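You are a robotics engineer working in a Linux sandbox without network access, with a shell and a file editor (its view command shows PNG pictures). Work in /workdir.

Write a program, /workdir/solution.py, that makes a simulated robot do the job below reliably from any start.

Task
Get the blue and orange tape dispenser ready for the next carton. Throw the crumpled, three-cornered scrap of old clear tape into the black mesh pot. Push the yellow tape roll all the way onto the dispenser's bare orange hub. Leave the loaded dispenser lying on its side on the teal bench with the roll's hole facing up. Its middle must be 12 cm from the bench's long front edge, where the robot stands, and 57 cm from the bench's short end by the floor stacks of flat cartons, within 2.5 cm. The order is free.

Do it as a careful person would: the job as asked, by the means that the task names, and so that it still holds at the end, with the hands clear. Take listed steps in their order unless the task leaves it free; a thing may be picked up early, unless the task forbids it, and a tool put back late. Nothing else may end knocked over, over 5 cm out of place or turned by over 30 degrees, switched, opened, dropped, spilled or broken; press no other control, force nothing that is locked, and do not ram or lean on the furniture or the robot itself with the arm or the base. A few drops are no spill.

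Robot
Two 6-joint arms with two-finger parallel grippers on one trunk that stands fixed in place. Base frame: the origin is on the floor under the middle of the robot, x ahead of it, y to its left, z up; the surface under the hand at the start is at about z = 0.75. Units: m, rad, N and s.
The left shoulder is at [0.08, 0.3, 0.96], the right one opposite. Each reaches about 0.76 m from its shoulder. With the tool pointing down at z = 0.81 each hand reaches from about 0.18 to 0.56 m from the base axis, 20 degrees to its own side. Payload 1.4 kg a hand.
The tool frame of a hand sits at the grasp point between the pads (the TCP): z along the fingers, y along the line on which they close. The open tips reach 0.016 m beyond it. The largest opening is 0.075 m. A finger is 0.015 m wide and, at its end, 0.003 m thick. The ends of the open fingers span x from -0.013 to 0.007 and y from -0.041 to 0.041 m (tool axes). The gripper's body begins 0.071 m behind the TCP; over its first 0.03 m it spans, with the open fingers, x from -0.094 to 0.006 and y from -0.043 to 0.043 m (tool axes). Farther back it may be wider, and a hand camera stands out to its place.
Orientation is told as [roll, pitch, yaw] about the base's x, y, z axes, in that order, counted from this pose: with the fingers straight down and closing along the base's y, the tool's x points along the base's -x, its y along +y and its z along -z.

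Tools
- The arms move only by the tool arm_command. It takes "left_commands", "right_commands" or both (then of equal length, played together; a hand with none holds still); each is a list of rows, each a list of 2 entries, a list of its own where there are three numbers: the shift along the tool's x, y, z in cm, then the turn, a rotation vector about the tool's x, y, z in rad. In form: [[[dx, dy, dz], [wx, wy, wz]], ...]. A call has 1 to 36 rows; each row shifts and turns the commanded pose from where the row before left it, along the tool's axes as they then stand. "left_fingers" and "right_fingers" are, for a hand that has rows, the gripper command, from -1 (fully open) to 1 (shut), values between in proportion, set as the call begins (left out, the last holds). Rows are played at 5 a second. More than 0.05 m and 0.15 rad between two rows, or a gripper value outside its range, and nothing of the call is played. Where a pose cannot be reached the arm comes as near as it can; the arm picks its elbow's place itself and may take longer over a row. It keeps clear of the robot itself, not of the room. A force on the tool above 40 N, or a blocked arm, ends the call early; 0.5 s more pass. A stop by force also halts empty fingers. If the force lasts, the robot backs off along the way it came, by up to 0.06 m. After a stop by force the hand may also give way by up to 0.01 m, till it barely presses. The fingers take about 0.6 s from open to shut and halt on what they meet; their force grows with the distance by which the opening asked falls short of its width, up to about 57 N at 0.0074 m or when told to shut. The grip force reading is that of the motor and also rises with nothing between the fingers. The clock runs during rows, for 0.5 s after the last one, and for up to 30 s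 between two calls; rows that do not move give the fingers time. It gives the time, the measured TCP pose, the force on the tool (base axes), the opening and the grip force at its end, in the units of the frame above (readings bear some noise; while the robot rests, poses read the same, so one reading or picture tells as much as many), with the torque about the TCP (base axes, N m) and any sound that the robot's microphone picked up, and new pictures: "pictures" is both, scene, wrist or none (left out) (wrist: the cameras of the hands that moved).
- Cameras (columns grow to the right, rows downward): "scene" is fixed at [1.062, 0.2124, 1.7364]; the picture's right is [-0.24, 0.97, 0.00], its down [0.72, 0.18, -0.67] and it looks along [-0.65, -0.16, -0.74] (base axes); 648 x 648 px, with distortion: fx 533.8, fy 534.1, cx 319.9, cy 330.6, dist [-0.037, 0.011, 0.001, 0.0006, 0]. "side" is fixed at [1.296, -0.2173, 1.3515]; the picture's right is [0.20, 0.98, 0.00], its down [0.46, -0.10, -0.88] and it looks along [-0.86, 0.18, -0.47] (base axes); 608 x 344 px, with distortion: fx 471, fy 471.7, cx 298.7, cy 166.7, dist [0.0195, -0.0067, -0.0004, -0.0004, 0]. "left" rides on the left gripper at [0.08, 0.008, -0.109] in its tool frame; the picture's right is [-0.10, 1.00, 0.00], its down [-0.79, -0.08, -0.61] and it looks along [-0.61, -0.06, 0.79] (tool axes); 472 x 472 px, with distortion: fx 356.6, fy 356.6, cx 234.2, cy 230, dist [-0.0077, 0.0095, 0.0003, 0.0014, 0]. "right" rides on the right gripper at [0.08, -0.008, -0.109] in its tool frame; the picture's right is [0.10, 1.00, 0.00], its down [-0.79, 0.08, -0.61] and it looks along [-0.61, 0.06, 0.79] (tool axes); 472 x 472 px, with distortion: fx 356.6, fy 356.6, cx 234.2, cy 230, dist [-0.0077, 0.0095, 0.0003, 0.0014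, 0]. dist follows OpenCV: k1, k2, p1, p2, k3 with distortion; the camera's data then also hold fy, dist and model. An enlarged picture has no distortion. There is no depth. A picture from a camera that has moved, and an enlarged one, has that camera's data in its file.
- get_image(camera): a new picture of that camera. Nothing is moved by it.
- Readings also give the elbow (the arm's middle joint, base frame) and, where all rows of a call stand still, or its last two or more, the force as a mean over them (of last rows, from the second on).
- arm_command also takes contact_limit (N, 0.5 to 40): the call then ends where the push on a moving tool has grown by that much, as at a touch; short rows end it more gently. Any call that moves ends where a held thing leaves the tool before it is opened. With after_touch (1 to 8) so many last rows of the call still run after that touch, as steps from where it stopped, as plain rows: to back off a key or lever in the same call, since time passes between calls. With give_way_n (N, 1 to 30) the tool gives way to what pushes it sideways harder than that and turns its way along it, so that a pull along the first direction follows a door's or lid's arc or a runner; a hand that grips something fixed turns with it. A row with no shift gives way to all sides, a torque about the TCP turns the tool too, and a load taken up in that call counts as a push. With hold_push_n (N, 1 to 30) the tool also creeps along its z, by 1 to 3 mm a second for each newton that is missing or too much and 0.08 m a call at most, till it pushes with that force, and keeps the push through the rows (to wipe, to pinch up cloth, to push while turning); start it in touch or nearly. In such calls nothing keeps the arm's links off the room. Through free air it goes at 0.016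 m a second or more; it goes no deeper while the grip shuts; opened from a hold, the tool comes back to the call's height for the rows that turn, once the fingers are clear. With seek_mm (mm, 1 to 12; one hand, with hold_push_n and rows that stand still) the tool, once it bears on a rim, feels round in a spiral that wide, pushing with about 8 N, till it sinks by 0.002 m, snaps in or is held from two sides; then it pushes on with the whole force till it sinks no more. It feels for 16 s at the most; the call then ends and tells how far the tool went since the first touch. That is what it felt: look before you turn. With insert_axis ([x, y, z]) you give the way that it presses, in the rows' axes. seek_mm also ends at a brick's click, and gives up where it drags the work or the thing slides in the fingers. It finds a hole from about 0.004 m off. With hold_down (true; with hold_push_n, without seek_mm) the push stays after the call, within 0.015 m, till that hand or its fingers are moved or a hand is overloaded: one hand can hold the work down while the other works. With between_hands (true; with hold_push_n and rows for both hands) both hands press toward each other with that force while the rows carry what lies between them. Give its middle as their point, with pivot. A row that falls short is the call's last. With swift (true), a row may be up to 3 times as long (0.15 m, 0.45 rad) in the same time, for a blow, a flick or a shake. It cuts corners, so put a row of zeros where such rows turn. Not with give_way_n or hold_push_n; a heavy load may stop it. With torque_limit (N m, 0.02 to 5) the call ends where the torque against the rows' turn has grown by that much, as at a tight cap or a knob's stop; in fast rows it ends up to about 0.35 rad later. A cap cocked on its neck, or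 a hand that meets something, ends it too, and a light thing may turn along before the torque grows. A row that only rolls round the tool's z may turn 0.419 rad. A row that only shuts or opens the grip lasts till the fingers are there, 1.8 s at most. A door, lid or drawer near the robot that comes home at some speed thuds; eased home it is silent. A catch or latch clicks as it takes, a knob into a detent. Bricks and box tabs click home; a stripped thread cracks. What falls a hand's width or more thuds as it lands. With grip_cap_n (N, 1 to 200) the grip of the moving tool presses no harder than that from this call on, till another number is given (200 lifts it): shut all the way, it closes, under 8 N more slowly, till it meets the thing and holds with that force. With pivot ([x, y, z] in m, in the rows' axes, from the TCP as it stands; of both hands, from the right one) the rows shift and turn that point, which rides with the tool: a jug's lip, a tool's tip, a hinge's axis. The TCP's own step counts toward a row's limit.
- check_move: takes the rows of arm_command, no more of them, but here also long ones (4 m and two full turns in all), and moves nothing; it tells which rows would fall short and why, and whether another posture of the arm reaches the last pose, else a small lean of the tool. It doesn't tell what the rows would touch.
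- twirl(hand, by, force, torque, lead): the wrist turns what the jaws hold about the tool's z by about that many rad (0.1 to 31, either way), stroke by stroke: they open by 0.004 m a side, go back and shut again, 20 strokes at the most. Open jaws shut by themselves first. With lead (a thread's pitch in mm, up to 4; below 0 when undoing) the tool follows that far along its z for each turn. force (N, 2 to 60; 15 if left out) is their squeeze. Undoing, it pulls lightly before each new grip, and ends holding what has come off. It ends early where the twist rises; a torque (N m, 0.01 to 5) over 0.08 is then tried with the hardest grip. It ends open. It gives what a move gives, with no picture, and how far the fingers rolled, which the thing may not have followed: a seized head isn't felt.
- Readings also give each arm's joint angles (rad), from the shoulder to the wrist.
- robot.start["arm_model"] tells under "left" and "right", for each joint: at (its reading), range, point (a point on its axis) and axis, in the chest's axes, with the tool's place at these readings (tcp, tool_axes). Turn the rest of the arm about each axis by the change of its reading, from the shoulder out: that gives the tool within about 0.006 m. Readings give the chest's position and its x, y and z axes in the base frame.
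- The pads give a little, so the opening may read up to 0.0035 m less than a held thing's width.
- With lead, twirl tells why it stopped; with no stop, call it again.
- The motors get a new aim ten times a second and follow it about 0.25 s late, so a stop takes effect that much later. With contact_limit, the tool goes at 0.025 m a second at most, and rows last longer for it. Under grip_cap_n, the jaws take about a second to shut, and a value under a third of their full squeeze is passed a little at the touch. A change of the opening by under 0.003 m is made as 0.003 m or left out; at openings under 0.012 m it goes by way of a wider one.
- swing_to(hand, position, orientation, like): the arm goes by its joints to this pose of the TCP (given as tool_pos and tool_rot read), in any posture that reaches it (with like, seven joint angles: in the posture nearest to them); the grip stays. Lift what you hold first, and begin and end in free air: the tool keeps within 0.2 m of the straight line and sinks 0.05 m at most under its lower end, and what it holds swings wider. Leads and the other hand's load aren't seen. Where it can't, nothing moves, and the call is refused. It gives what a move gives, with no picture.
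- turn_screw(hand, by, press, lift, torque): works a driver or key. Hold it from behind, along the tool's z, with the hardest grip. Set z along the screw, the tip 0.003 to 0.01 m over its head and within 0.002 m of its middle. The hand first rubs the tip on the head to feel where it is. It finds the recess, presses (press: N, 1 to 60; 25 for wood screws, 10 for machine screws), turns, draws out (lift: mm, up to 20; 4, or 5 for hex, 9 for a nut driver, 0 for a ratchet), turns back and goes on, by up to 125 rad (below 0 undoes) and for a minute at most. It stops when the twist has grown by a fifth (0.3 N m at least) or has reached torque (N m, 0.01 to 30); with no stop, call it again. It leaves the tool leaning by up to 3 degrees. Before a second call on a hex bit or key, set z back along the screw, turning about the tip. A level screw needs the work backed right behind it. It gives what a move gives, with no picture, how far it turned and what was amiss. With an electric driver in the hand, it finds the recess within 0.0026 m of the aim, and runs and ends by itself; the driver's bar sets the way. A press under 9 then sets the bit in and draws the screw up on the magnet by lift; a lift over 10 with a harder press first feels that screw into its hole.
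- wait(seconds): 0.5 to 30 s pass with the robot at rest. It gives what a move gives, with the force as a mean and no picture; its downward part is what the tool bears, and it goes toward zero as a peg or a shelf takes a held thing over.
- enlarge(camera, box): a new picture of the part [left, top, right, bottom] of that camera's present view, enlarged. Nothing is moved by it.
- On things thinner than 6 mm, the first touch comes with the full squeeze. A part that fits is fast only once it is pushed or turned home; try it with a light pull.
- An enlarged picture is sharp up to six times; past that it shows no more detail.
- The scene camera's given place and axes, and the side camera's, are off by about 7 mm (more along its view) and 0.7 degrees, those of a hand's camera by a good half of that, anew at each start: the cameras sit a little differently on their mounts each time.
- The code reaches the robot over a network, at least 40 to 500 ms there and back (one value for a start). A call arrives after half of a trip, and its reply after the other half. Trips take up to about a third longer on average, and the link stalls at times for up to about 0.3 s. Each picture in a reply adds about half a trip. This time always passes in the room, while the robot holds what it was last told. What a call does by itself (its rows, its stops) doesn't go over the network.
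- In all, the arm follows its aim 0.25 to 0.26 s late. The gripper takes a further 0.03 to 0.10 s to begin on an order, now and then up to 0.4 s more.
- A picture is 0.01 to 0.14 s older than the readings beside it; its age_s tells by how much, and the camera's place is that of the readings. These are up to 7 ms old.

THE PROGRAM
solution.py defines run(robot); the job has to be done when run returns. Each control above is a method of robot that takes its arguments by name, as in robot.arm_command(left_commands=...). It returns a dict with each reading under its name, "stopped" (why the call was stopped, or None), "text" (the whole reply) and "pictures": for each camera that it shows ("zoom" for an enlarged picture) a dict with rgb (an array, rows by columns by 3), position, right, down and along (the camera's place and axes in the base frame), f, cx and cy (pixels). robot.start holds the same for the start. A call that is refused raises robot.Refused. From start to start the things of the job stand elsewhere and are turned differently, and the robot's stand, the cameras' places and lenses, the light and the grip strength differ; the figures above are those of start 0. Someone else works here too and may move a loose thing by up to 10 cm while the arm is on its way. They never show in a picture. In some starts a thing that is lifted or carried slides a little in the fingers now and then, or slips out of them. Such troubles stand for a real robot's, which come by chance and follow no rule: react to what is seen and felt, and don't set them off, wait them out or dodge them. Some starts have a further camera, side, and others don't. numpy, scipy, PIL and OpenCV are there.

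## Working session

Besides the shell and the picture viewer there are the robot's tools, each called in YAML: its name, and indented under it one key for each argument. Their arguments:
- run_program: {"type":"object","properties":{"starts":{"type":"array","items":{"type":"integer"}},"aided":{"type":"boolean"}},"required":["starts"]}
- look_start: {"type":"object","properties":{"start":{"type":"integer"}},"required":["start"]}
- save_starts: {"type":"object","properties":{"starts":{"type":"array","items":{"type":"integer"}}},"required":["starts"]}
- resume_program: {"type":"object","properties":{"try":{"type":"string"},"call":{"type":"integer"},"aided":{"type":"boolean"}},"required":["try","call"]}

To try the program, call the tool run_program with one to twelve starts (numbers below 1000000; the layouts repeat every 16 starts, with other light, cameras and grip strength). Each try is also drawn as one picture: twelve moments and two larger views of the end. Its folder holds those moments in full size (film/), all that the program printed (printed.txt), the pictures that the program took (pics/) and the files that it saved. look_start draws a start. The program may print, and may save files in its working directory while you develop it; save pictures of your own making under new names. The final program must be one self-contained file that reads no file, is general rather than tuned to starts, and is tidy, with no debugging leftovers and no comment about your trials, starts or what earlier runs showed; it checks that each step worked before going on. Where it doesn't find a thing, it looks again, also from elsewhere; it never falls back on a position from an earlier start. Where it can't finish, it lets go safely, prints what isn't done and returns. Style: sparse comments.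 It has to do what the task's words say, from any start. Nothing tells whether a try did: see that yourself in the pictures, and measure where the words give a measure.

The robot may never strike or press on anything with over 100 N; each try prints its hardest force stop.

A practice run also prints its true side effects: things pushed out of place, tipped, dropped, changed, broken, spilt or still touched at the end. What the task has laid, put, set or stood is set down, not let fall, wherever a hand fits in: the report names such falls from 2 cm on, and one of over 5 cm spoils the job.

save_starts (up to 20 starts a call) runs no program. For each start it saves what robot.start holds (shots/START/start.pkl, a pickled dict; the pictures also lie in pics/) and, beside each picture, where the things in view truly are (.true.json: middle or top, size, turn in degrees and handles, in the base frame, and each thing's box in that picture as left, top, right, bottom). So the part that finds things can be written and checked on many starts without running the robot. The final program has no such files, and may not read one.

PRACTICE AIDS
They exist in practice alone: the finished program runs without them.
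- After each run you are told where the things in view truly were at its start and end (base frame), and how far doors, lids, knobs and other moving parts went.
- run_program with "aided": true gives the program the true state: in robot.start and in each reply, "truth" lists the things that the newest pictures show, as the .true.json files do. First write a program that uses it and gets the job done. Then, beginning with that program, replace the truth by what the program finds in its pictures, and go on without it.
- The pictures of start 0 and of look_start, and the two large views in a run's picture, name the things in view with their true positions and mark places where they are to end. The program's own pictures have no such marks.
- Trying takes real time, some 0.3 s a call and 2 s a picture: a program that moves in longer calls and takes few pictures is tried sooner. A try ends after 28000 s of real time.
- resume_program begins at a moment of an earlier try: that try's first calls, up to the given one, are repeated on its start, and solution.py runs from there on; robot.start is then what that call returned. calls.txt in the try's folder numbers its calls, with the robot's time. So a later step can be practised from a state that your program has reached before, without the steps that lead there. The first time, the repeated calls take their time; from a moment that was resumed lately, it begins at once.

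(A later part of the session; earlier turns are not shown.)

View /workdir/v/a.png

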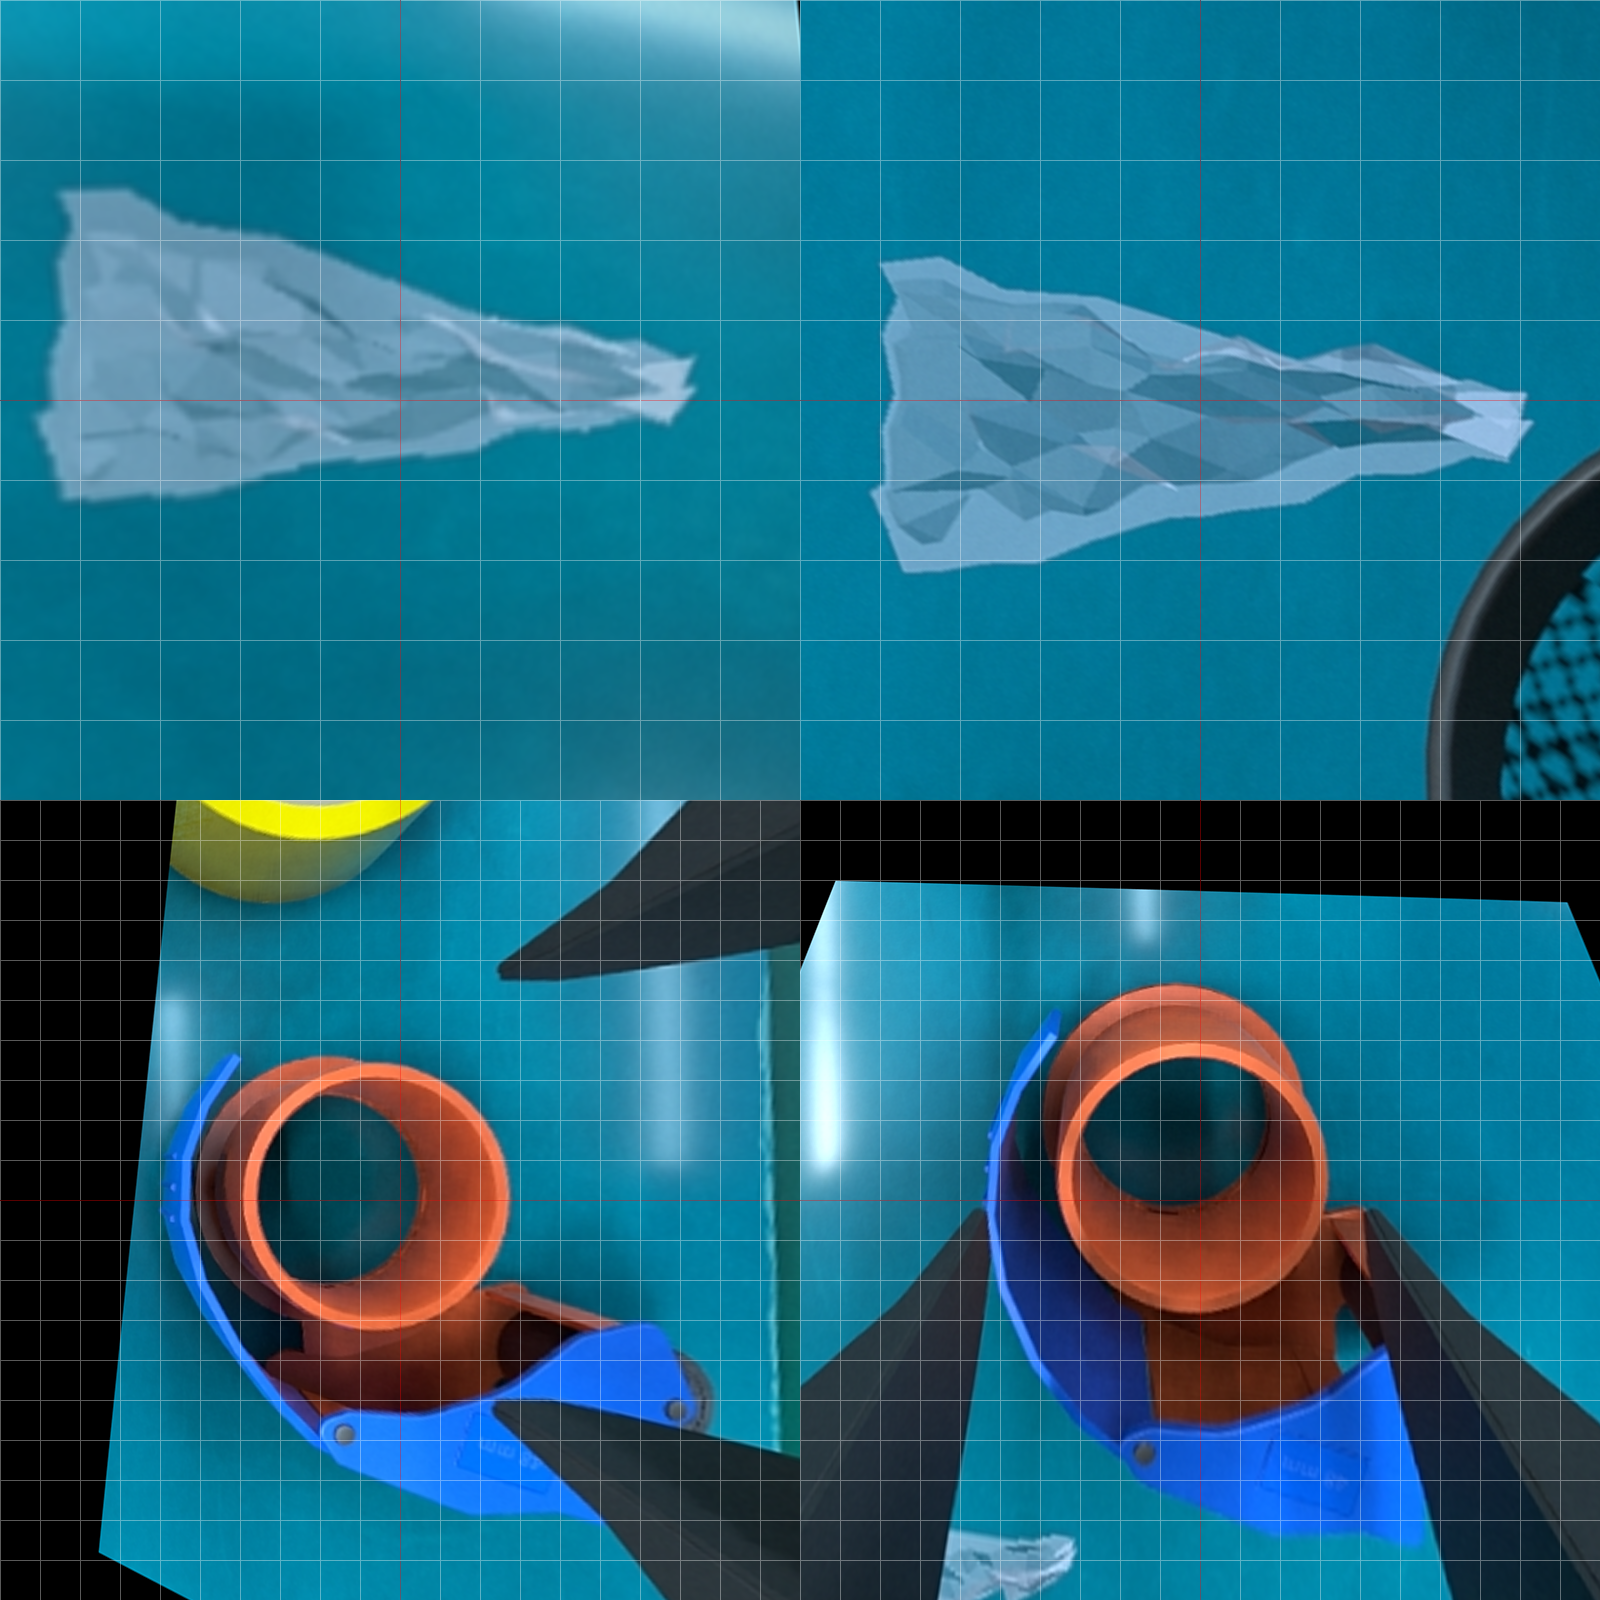

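View /workdir/v/b.png

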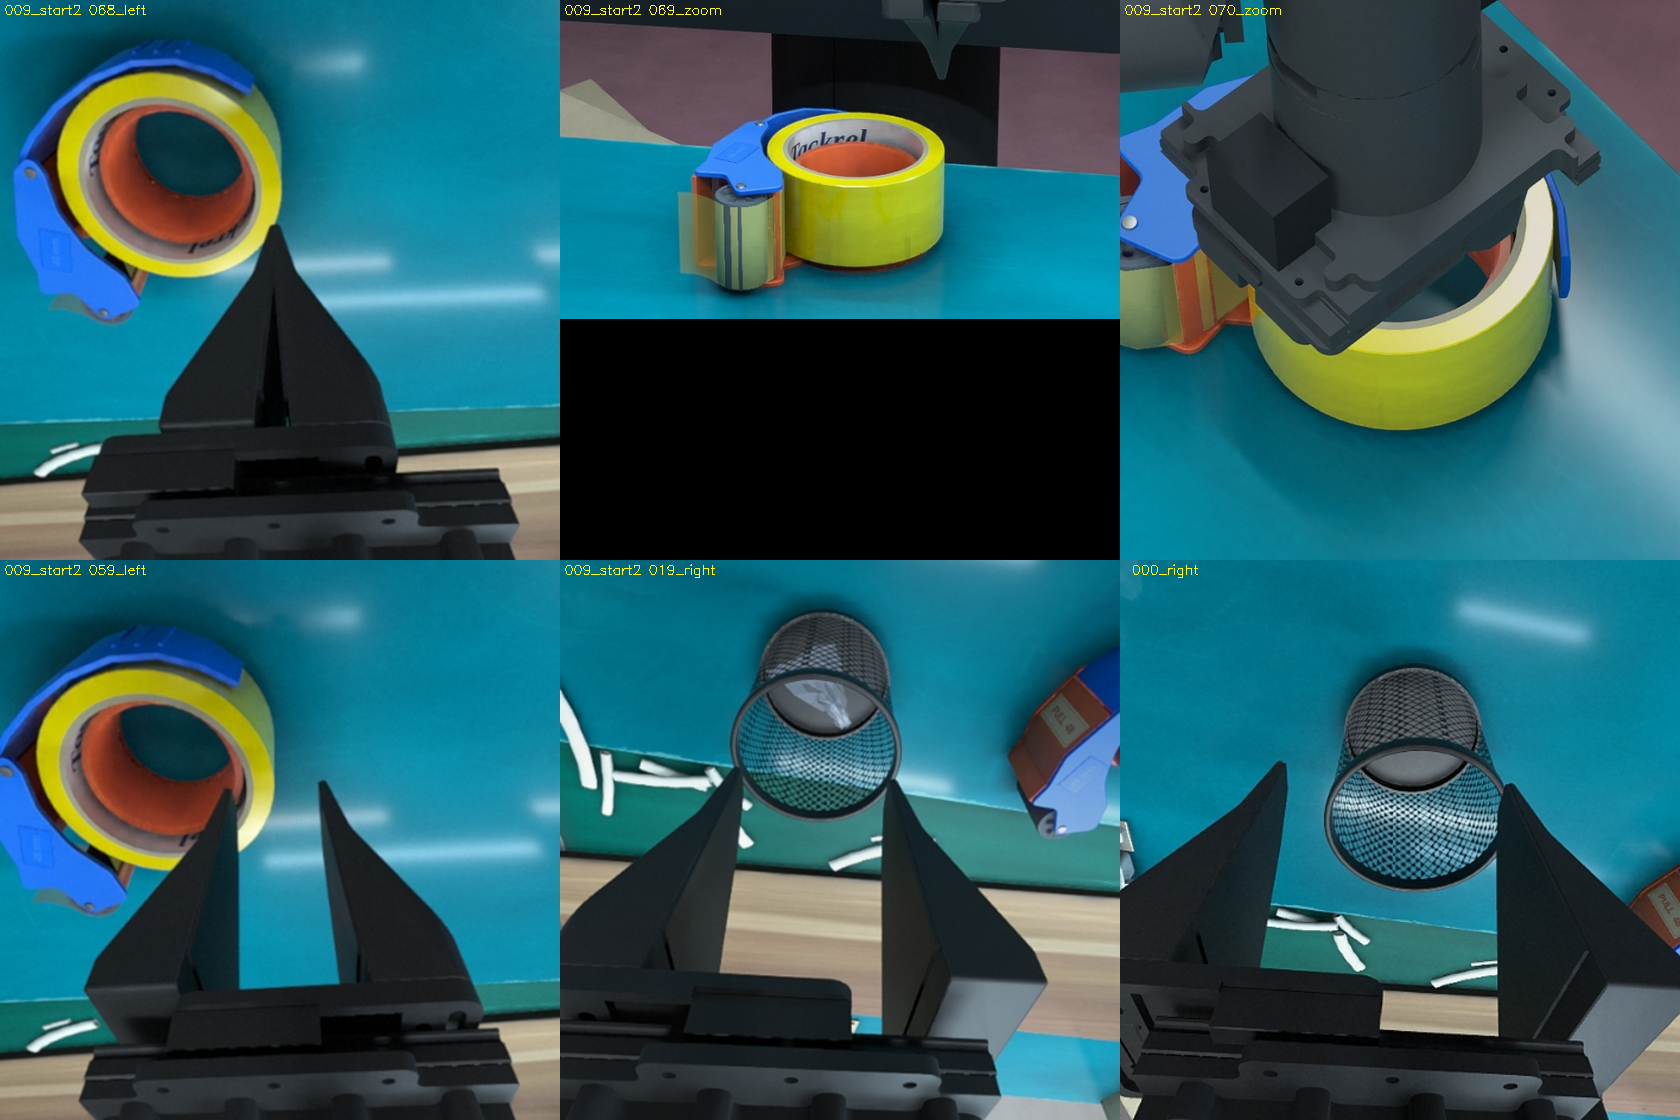

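```bash
cd /workdir && ls -la . dev runs && cat dev/core.py
```

```text
.:
total 92
drwxr-xr-x  8 agent agent  4096 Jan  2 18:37 .
drwxr-xr-x 22 root  root   4096 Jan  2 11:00 ..
-rw-r--r--  1 agent agent   773 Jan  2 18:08 a1.py
-rw-r--r--  1 agent agent   553 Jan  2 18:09 a2.py
-rw-r--r--  1 agent agent  1775 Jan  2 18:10 a3.py
-rw-r--r--  1 agent agent  1310 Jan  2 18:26 a4.py
-rw-r--r--  1 agent agent  1332 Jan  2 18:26 a5.py
-rw-r--r--  1 agent agent  1251 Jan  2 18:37 a6.py
drwxr-xr-x  2 agent agent  4096 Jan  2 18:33 dev
-rw-r--r--  1 agent agent   638 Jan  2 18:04 mm.py
-rw-r--r--  1 agent agent   556 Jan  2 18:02 mont.py
drwxr-xr-x  2 agent agent  4096 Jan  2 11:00 pics
drwxr-xr-x  6 agent agent  4096 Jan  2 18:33 runs
drwxr-xr-x 98 agent agent  4096 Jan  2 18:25 shots
-rw-r--r--  1 agent agent 24039 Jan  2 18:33 solution.py
drwxr-xr-x  3 agent agent  4096 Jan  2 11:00 start0
-rw-r--r--  1 agent agent   467 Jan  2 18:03 tab.py
drwxr-xr-x  2 agent agent  4096 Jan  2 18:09 v

dev:
total 60
drwxr-xr-x 2 agent agent  4096 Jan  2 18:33 .
drwxr-xr-x 8 agent agent  4096 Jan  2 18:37 ..
-rw-r--r-- 1 agent agent  3643 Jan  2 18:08 base.py
-rw-r--r-- 1 agent agent 17106 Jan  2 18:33 core.py
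-rw-r--r-- 1 agent agent  1738 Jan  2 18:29 dbg.py
-rw-r--r-- 1 agent agent  1101 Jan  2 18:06 e1.py
-rw-r--r-- 1 agent agent  3051 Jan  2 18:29 e2.py
-rw-r--r-- 1 agent agent  5195 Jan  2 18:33 e3.py
-rw-r--r-- 1 agent agent  5352 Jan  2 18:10 vis.py

runs:
total 24
drwxr-xr-x 6 agent agent 4096 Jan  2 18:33 .
drwxr-xr-x 8 agent agent 4096 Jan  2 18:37 ..
drwxr-xr-x 4 agent agent 4096 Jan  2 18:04 002_start15
drwxr-xr-x 4 agent agent 4096 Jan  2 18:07 003_start15
drwxr-xr-x 4 agent agent 4096 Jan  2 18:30 008_start1
drwxr-xr-x 4 agent agent 4096 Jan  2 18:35 009_start2
"""Bins the tape scrap, sets the dispenser on its place and pushes the new roll onto the hub."""
import numpy as np
import cv2
from scipy import ndimage as ndi, optimize
from scipy.spatial.transform import Rotation
import pickle  #DBG
np.set_printoptions(precision=4, suppress=True, linewidth=170)  #DBG
LOG = []  #DBG

UP = np.array([0.0, 0.0, 1.0])
DOWNWARD = np.diag([-1.0, 1.0, -1.0])
BENCH = 0.75
TIP = 0.016
STILL = [[0, 0, 0], [0, 0, 0]]


def norm(v):
    return float(np.linalg.norm(v))


def unit(v):
    return np.asarray(v, float) / np.linalg.norm(v)


def turn(w):
    return cv2.Rodrigues(np.asarray(w, float))[0]


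def rotvec(R):
    return Rotation.from_matrix(R).as_rotvec()


def swing(a, b):
    """Least rotation that takes direction a to direction b."""
    w = np.cross(a, b)
    return turn(w * np.arctan2(norm(w), a @ b) / max(norm(w), 1e-12))


def slant(a, b=UP):
    return float(np.degrees(np.arccos(np.clip(a @ b, -1, 1))))


def heading(a):
    return np.array([np.cos(a), np.sin(a), 0.0])


def wrap(a):
    return (a + np.pi) % (2 * np.pi) - np.pi


def tool_axes(yaw, lean=0.0):
    """Fingers down, leaning by `lean` toward the heading `yaw`, with the camera behind them."""
    return turn(yaw * UP) @ turn([0, -lean, 0]) @ DOWNWARD


class View:
    """A picture with its camera."""

    def __init__(self, pic):
        self.rgb = np.asarray(pic['rgb'])
        self.h, self.w = self.rgb.shape[:2]
        self.pos = np.array(pic['position'], float)
        self.R = Rotation.from_matrix(np.array([pic['right'], pic['down'], pic['along']]).T).as_matrix()
        self.f = np.array([pic['f'], pic.get('fy', pic['f'])], float)
        self.c = np.array([pic['cx'], pic['cy']], float)
        self.dist = np.array(pic.get('dist', np.zeros(5)), float)
        self.channels = {}

    def correct(self, R, about, shift=0.0):
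        self.pos = about + R @ (self.pos - about) + shift
        self.R = R @ self.R
        return self

    def pixel(self, P):
        q = (np.asarray(P) - self.pos) @ self.R
        depth = np.maximum(q[..., 2], 1e-3)
        x, y = q[..., 0] / depth, q[..., 1] / depth
        k1, k2, p1, p2, k3 = self.dist
        r2 = np.minimum(x * x + y * y, 1.5)
        g = 1 + r2 * (k1 + r2 * (k2 + r2 * k3))
        return np.stack([x * g + 2 * p1 * x * y + p2 * (r2 + 2 * x * x),
                         y * g + p1 * (r2 + 2 * y * y) + 2 * p2 * x * y], -1) * self.f + self.c

    def inside(self, uv, margin=3):
        return ((uv >= margin) & (uv <= np.array([self.w, self.h]) - 1 - margin)).all(-1)

    def rays(self, uv):
        K = np.array([[self.f[0], 0, self.c[0]], [0, self.f[1], self.c[1]], [0, 0, 1]])
        n = cv2.undistortPoints(np.asarray(uv, float).reshape(-1, 1, 2), K, self.dist).reshape(-1, 2)
        return np.c_[n, np.ones(len(n))] @ self.R.T

    def grain(self, P):
        """Metres per pixel at P."""
        return norm(P - self.pos) / self.f[0]

    def channel(self, name):
        if name not in self.channels:
            mix = {'red': (1, 0, 0), 'green': (0, 1, 0), 'yellow': (.5, .5, -1), 'light': (.5, .5, 0)}[name]
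            self.channels[name] = self.rgb.astype(np.float32) @ np.float32(mix)
        return self.channels[name]

    def plan(self, corner, size, res, z):
        """The picture laid onto the level plane z (rows along x, columns along y), and where it is valid."""
        X, Y = np.meshgrid(corner[0] + np.arange(0, size[0], res), corner[1] + np.arange(0, size[1], res), indexing='ij')
        uv = self.pixel(np.stack([X, Y, np.full_like(X, z)], -1)).astype(np.float32)
        fine = res / self.grain(np.array([X.mean(), Y.mean(), z]))
        rgb = cv2.GaussianBlur(self.rgb, (0, 0), 0.4 * fine) if fine > 1.5 else self.rgb
        im = cv2.remap(rgb, uv[..., 0], uv[..., 1], cv2.INTER_LINEAR, borderMode=cv2.BORDER_REPLICATE)
        return im.astype(np.float32), self.inside(uv, 1)


# Circles of a round thing: radius, height over its top, channel, +1 if brighter inside, which arc shows.
ROLL = ((0.0495, 0, 'light', 1, 'all'), (0.0409, 0, 'yellow', -1, 'all'),
        (0.0495, -0.048, 'yellow', 1, 'near'), (0.038, -0.048, 'red', -1, 'far'))
HUB = ((0.036, 0, 'red', 1, 'all'), (0.0324, 0, 'red', -1, 'all'),
       (0.031, -0.0428, 'red', -1, 'far'), (0.0426, -0.0433, 'red', 1, 'near'))
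ROLL_HEIGHT, HUB_HEIGHT = 0.048, 0.0438


def circle(c, n, r, h, a):
    u = unit(np.cross(np.cross(n, [0.8, 0.6, 0]), n))
    return c + h * n + r * (np.cos(a)[:, None] * u + np.sin(a)[:, None] * np.cross(n, u))


def ring_edges(view, model, c, n, reach, hidden=None):
    """Edge points within `reach` pixels of the model's circles."""
    a = np.linspace(0, 2 * np.pi, 120, endpoint=False)
    s = np.arange(-reach - 1.5, reach + 1.51, 0.5)
    found = []
    for r, h, channel, sign, arc in model:
        P = circle(c, n, r, h, a)
        out, ray, uv = (P - c - h * n) / r, view.pos - P, view.pixel(P)
        ok = view.inside(uv)
        if arc == 'near':
            ok &= (ray * out).sum(1) > 0.05 * np.linalg.norm(ray, axis=1)
        if arc == 'far':
            ok &= np.linalg.norm(P - ray * (h / (ray @ n))[:, None] - c, axis=1) < r - 0.002
        if hidden is not None:
            ok &= ~hidden(P)
        if not ok.any():
            continue
        t = view.pixel(circle(c, n, r, h, a + 0.01)) - uv
        t /= np.linalg.norm(t, axis=1)[:, None] + 1e-9
        m = t[:, ::-1] * [1, -1]
        m *= np.sign((m * (view.pixel(P + 0.001 * out) - uv)).sum(1))[:, None]
        uv, t, m = uv[ok], t[ok], m[ok]
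        q = uv[:, None, None] + s[:, None, None] * m[:, None, None] + np.arange(-1, 2)[:, None] * t[:, None, None]
        profile = ndi.map_coordinates(view.channel(channel), [q[..., 1], q[..., 0]], order=1, mode='nearest').mean(2)
        g = -2 * sign * ndi.gaussian_filter1d(profile, 1.5, axis=1, order=1, mode='nearest')
        peak = (g[:, 1:-1] >= g[:, :-2]) & (g[:, 1:-1] >= g[:, 2:])
        merit = peak * np.sqrt(np.maximum(g[:, 1:-1], 0)) * np.exp(-0.5 * (s[1:-1] / reach) ** 2)
        i, j = merit.argmax(1) + 1, np.arange(len(uv))
        g0, g1, g2 = g[j, i - 1], g[j, i], g[j, i + 1]
        off = s[i] + 0.5 * np.clip(0.5 * (g0 - g2) / np.minimum(g0 - 2 * g1 + g2, -1e-6), -1, 1)
        found.append((r, h, a[ok], uv + off[:, None] * m, m, np.clip((g1 - 2) / 8, 0, 1) * (merit.max(1) > 0)))
    return found


class Ring:
    """Middle of the top (c) and axis (n) of a round thing, fitted to the edges in a view."""

    def __init__(self, view, model, c, n=UP, slack=0.005, upright=False, hidden=None):
        self.c, self.n, self.seen, self.share = np.array(c, float), unit(n), 0.0, 0.0
        first = float(np.clip(slack / view.grain(self.c), 2, 24))

        def misses(edges, c, n):
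            return np.concatenate([((view.pixel(circle(c, n, r, h, a)) - uv) * m).sum(1) for r, h, a, uv, m, _ in edges])

        for step, reach in enumerate(np.r_[first, np.geomspace(first, 2, 5), 2]):
            edges = ring_edges(view, model, self.c, self.n, reach, hidden)
            if not edges:
                return
            weight = np.concatenate([e[-1] for e in edges])
            tilts = np.array([unit(np.cross(self.n, d)) for d in ([1, 0.01, 0.01], [0.01, 1, 0.01])])
            tilts *= 0 if upright or step == 0 else 1
            x = optimize.least_squares(
                lambda x: np.r_[weight * misses(edges, self.c + x[:3], unit(self.n + x[3:] @ tilts)), 20 * x[:3], x[3:]],
                np.zeros(5), loss='cauchy', f_scale=reach / 5, x_scale=[0.001] * 3 + [0.02] * 2, max_nfev=12).x
            self.c, self.n = self.c + x[:3], unit(self.n + x[3:] @ tilts)
        good = (np.abs(misses(edges, self.c, self.n)) < 0.8) & (weight > 0.25)
        on_top = np.concatenate([np.full(len(e[2]), e[1] == 0) for e in edges])
        self.seen = (good & on_top).sum() / (120 * sum(h == 0 for _, h, *_ in model))
        self.share = good.mean()
        self.edges = edges  #DBG


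def ring_places(view, model, z, around, half, scales=(0.88, 0.92, 0.96, 1, 1.04, 1.08, 1.12)):
    """Likeliest place of a level yellow or orange rim near height z, with its contrast."""
    res, corner = 0.001, np.asarray(around)[:2] - half
    im, valid = view.plan(corner, (2 * half, 2 * half), res, z)
    r, g, b = np.moveaxis(im, -1, 0)
    if model is ROLL:
        tint = np.clip(np.minimum(r, g) - b, 0, None) * (g > 0.7 * r)
    else:
        tint = r * np.clip((r - np.maximum(g, b)) / (r + 20) / 0.3, 0, 1)
    best = (-1.0, None)
    for scale in scales:
        outer, inner = model[0][0] * scale / res, model[1][0] * scale / res
        m = int(outer + 8)
        d = np.hypot(*np.mgrid[-m:m + 1, -m:m + 1])
        rim = (d > inner) & (d < outer)
        flanks = (d > outer + 1) & (d < outer + 4) | (d < inner - 1) & (d > inner - 4)
        kernel = np.float32(rim / rim.sum() - 0.8 * flanks / flanks.sum())
        score = cv2.filter2D(np.float32(tint * valid), -1, kernel, borderType=cv2.BORDER_CONSTANT)
        i = np.unravel_index(score.argmax(), score.shape)
        if score[i] > best[0]:
            best = (float(score[i]), view.pos + (np.r_[corner + np.array(i) * res, z] - view.pos) / scale)
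    return best


class Arm:
    """One arm: kinematics, moves that allow for joint friction, and its camera."""
    JOINTS = [0, 1, 3, 4, 5, 6]
    PLAY = np.array([3.0, 11.0, 7.0, 5.5, 4.0, 4.0]) * 1e-3    # rad lost to friction
    GIVE = 1 / np.array([80.0, 80.0, 80.0, 10.0, 10.0, 10.0])   # rad per N m

    def __init__(self, robot, side):
        self.robot, self.side = robot, side
        model, chest = robot.start['arm_model'][side], np.array(robot.start['chest position'])
        self.q0, self.limits = np.array(model['at'])[self.JOINTS], np.array(model['range'])[self.JOINTS]
        self.limits[2, 0] = max(self.limits[2, 0], 0.5)
        self.points = np.array(model['point'])[self.JOINTS] + chest
        self.axes = np.array([unit(a) for a in np.array(model['axis'])[self.JOINTS]])
        self.p0, self.R0 = np.array(model['tcp']) + chest, Rotation.from_matrix(np.array(model['tool_axes']).T).as_matrix()
        self.level = np.eye(3)      # takes the orientation as read to the true one
        self.mount = np.zeros(3)    # the camera's shift on its mount
        self.lag = np.zeros(6)      # by how much the joints trail their command
        self.load = (0.0, np.zeros(3))  # weight borne, and where in the tool's axes
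        self.q = self.q0
        self.read(robot.start)

    def forward(self, q):
        R, t, axes, points = np.eye(3), np.zeros(3), [], []
        for axis, point, angle in zip(self.axes, self.points, q - self.q0):
            axes.append(R @ axis)
            points.append(R @ point + t)
            step = turn(axis * angle)
            t, R = t + R @ (point - step @ point), R @ step
        p = R @ self.p0 + t
        return p, R @ self.R0, np.vstack([np.cross(axes, p - np.array(points)).T, np.transpose(axes)])

    def solve(self, p, R, q=None, margin=0.03):
        """Joint angles for a pose, or None."""
        q, R = self.q if q is None else q, self.level.T @ R
        for _ in range(25):
            at, axes, J = self.forward(q)
            miss = np.r_[p - at, rotvec(R @ axes.T)]
            if np.abs(miss).max() < 2e-5:
                return q if ((q > self.limits[:, 0] + margin) & (q < self.limits[:, 1] - margin)).all() else None
            d = np.linalg.solve(J.T @ J + 1e-5 * np.eye(6), J.T @ miss)
            q = np.clip(q + d * min(1, 0.6 / np.abs(d).max()), self.limits[:, 0] - 0.2, self.limits[:, 1] + 0.2)
        return None

    def read(self, reply):
        self.reply = reply
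        self.p = np.array(reply[self.side + '_tool_pos'])
        self.R_read = Rotation.from_euler('xyz', reply[self.side + '_tool_rot']).as_matrix() @ DOWNWARD
        self.opening = reply[self.side + '_opening']
        self.force = np.array(reply[self.side + '_ft_force'])
        q = np.array(reply[self.side + '_joint angles'])[self.JOINTS]
        exact = self.solve(self.p, self.R, q, -1)
        self.q = q if exact is None else exact

    @property
    def R(self):
        return self.level @ self.R_read

    def call(self, rows, opening=None, **options):
        if opening is not None:
            options[self.side + '_fingers'] = float(np.clip(1 - opening / 0.0375, -1, 1))
        reply = self.robot.arm_command(**{self.side + '_commands': rows}, **options)
        self.read(reply)
        LOG.append(reply)  #DBG
        return reply['stopped']

    def grip(self, opening, rows=4, **options):
        aim = self.q + self.lag
        stopped = self.call([STILL] * rows, opening, **options)
        self.lag = self.sag(self.q) if stopped else aim - self.q
        print('   grip', self.side, self.reply['time'], opening, '->', self.opening, self.reply[self.side + '_gripper_force'], self.p, self.force, stopped)  #DBG
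        return stopped

    def trace(self, poses, speed):
        """Joint angles, a row apart, along straight lines through the poses."""
        path, p0, R0 = [self.q], self.p, self.R
        for p, R in poses:
            w = rotvec(R0.T @ R)
            n = int(np.ceil(max(norm(p - p0) / (0.2 * speed), norm(w) / min(0.12, speed), 1e-6)))
            steps = np.r_[0.45, np.ones(n - 1), 0.45] if n > 1 else np.ones(1)
            shares = np.cumsum(steps) / steps.sum()
            end = self.solve(p, R, path[-1])
            if end is None:
                raise Unreachable(f'the {self.side} hand cannot reach {np.round(p, 3)}')
            leg = [path[-1]]
            for s in shares:
                q = self.solve(p0 + s * (p - p0), R0 @ turn(s * w), leg[-1], 0.0)
                if q is None or np.abs(q - leg[-1]).max() > 0.5:
                    leg = [path[-1] + s * (end - path[-1]) for s in np.r_[0, shares]]
                    break
                leg.append(q)
            path += leg[1:]
            p0, R0 = p, R
        return path

    def sag(self, q, force=np.zeros(3)):
        """The lead that the joints need to bear the load and to exert a force at the fingertips."""
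        _, R, J = self.forward(q)
        weight, arm = self.load[0] * UP, R @ self.load[1]
        return self.GIVE * (J.T @ np.r_[weight + force, np.cross(arm, weight) + np.cross(TIP * R[:, 2], force)])

    def move(self, *poses, speed=0.17, opening=None, pictures='none', **options):
        """Goes through the poses (position, axes); gives the reason if it was stopped."""
        path = self.trace(poses, speed)
        play, aims = np.clip(self.lag - self.sag(self.q), -2 * self.PLAY, 2 * self.PLAY), []
        for before, q in zip(path, path[1:]):
            play = np.clip(play + 6 * (q - before), np.minimum(play, -self.PLAY), np.maximum(play, self.PLAY))
            if np.abs(q - before).max() > 0.03:
                play = np.clip(play, -self.PLAY, self.PLAY)
            aims.append(q + play + self.sag(q))
        stopped = self.follow(aims, opening, pictures, **options)
        print('   move', self.side, self.reply['time'], self.p, 'miss', (1000 * (self.p - poses[-1][0])).round(1), np.degrees(rotvec(self.R @ poses[-1][1].T)).round(1), 'dq', (1000 * (path[-1] - self.q)).round(0), 'lag', (1000 * self.lag).round(0), 'f', self.force, 'op', self.opening, stopped or '')  #DBG
        return stopped

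    def push(self, force, rows=6, pictures='none'):
        """Leans on what the fingertips touch, with a force that grows evenly."""
        lead = self.sag(self.q, force)
        stopped = self.follow([self.q + self.lag + s * (lead - self.lag) for s in np.linspace(0, 1, rows + 1)[1:]], None, pictures)
        print('   push', self.side, self.reply['time'], self.p, 'lag', (1000 * self.lag).round(0), 'f', self.force, stopped or '')  #DBG
        return stopped

    def follow(self, aims, opening, pictures, **options):
        rows, stopped = [], None
        p0, R0, _ = self.forward(self.q + self.lag)
        for q in aims:
            p, R, _ = self.forward(q)
            w = rotvec(R0.T @ R)
            n = int(max(norm(p - p0) / 0.048, norm(w) / 0.145)) + 1
            rows += [[(100 * (R0 @ turn(w * k / n)).T @ (p - p0) / n).tolist(), (w / n).tolist()] for k in range(n)]
            p0, R0 = p, R
        while rows and not stopped:
            now, rows = rows[:36], rows[36:]
            stopped = self.call(now, opening, pictures='none' if rows else pictures, **options)
        self.lag = self.sag(self.q) if stopped else aims[-1] - self.q
        return stopped

    def view(self, fresh=False):
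        pic = None if fresh else (self.reply.get('pictures') or {}).get(self.side)
        if pic is None:
            pic = self.robot.get_image(camera=self.side)['pictures'][self.side]
        return View(pic).correct(self.level, self.p, self.R @ self.mount)

    def true_up(self, view, ring):
        """Takes the axis of a ring that lies on the bench as the true vertical."""
        fix = swing(ring.n, UP)
        self.level = fix @ self.level
        view.correct(fix, self.p)
        ring.c, ring.n = self.p + fix @ (ring.c - self.p), UP


class Unreachable(Exception):
    pass
```

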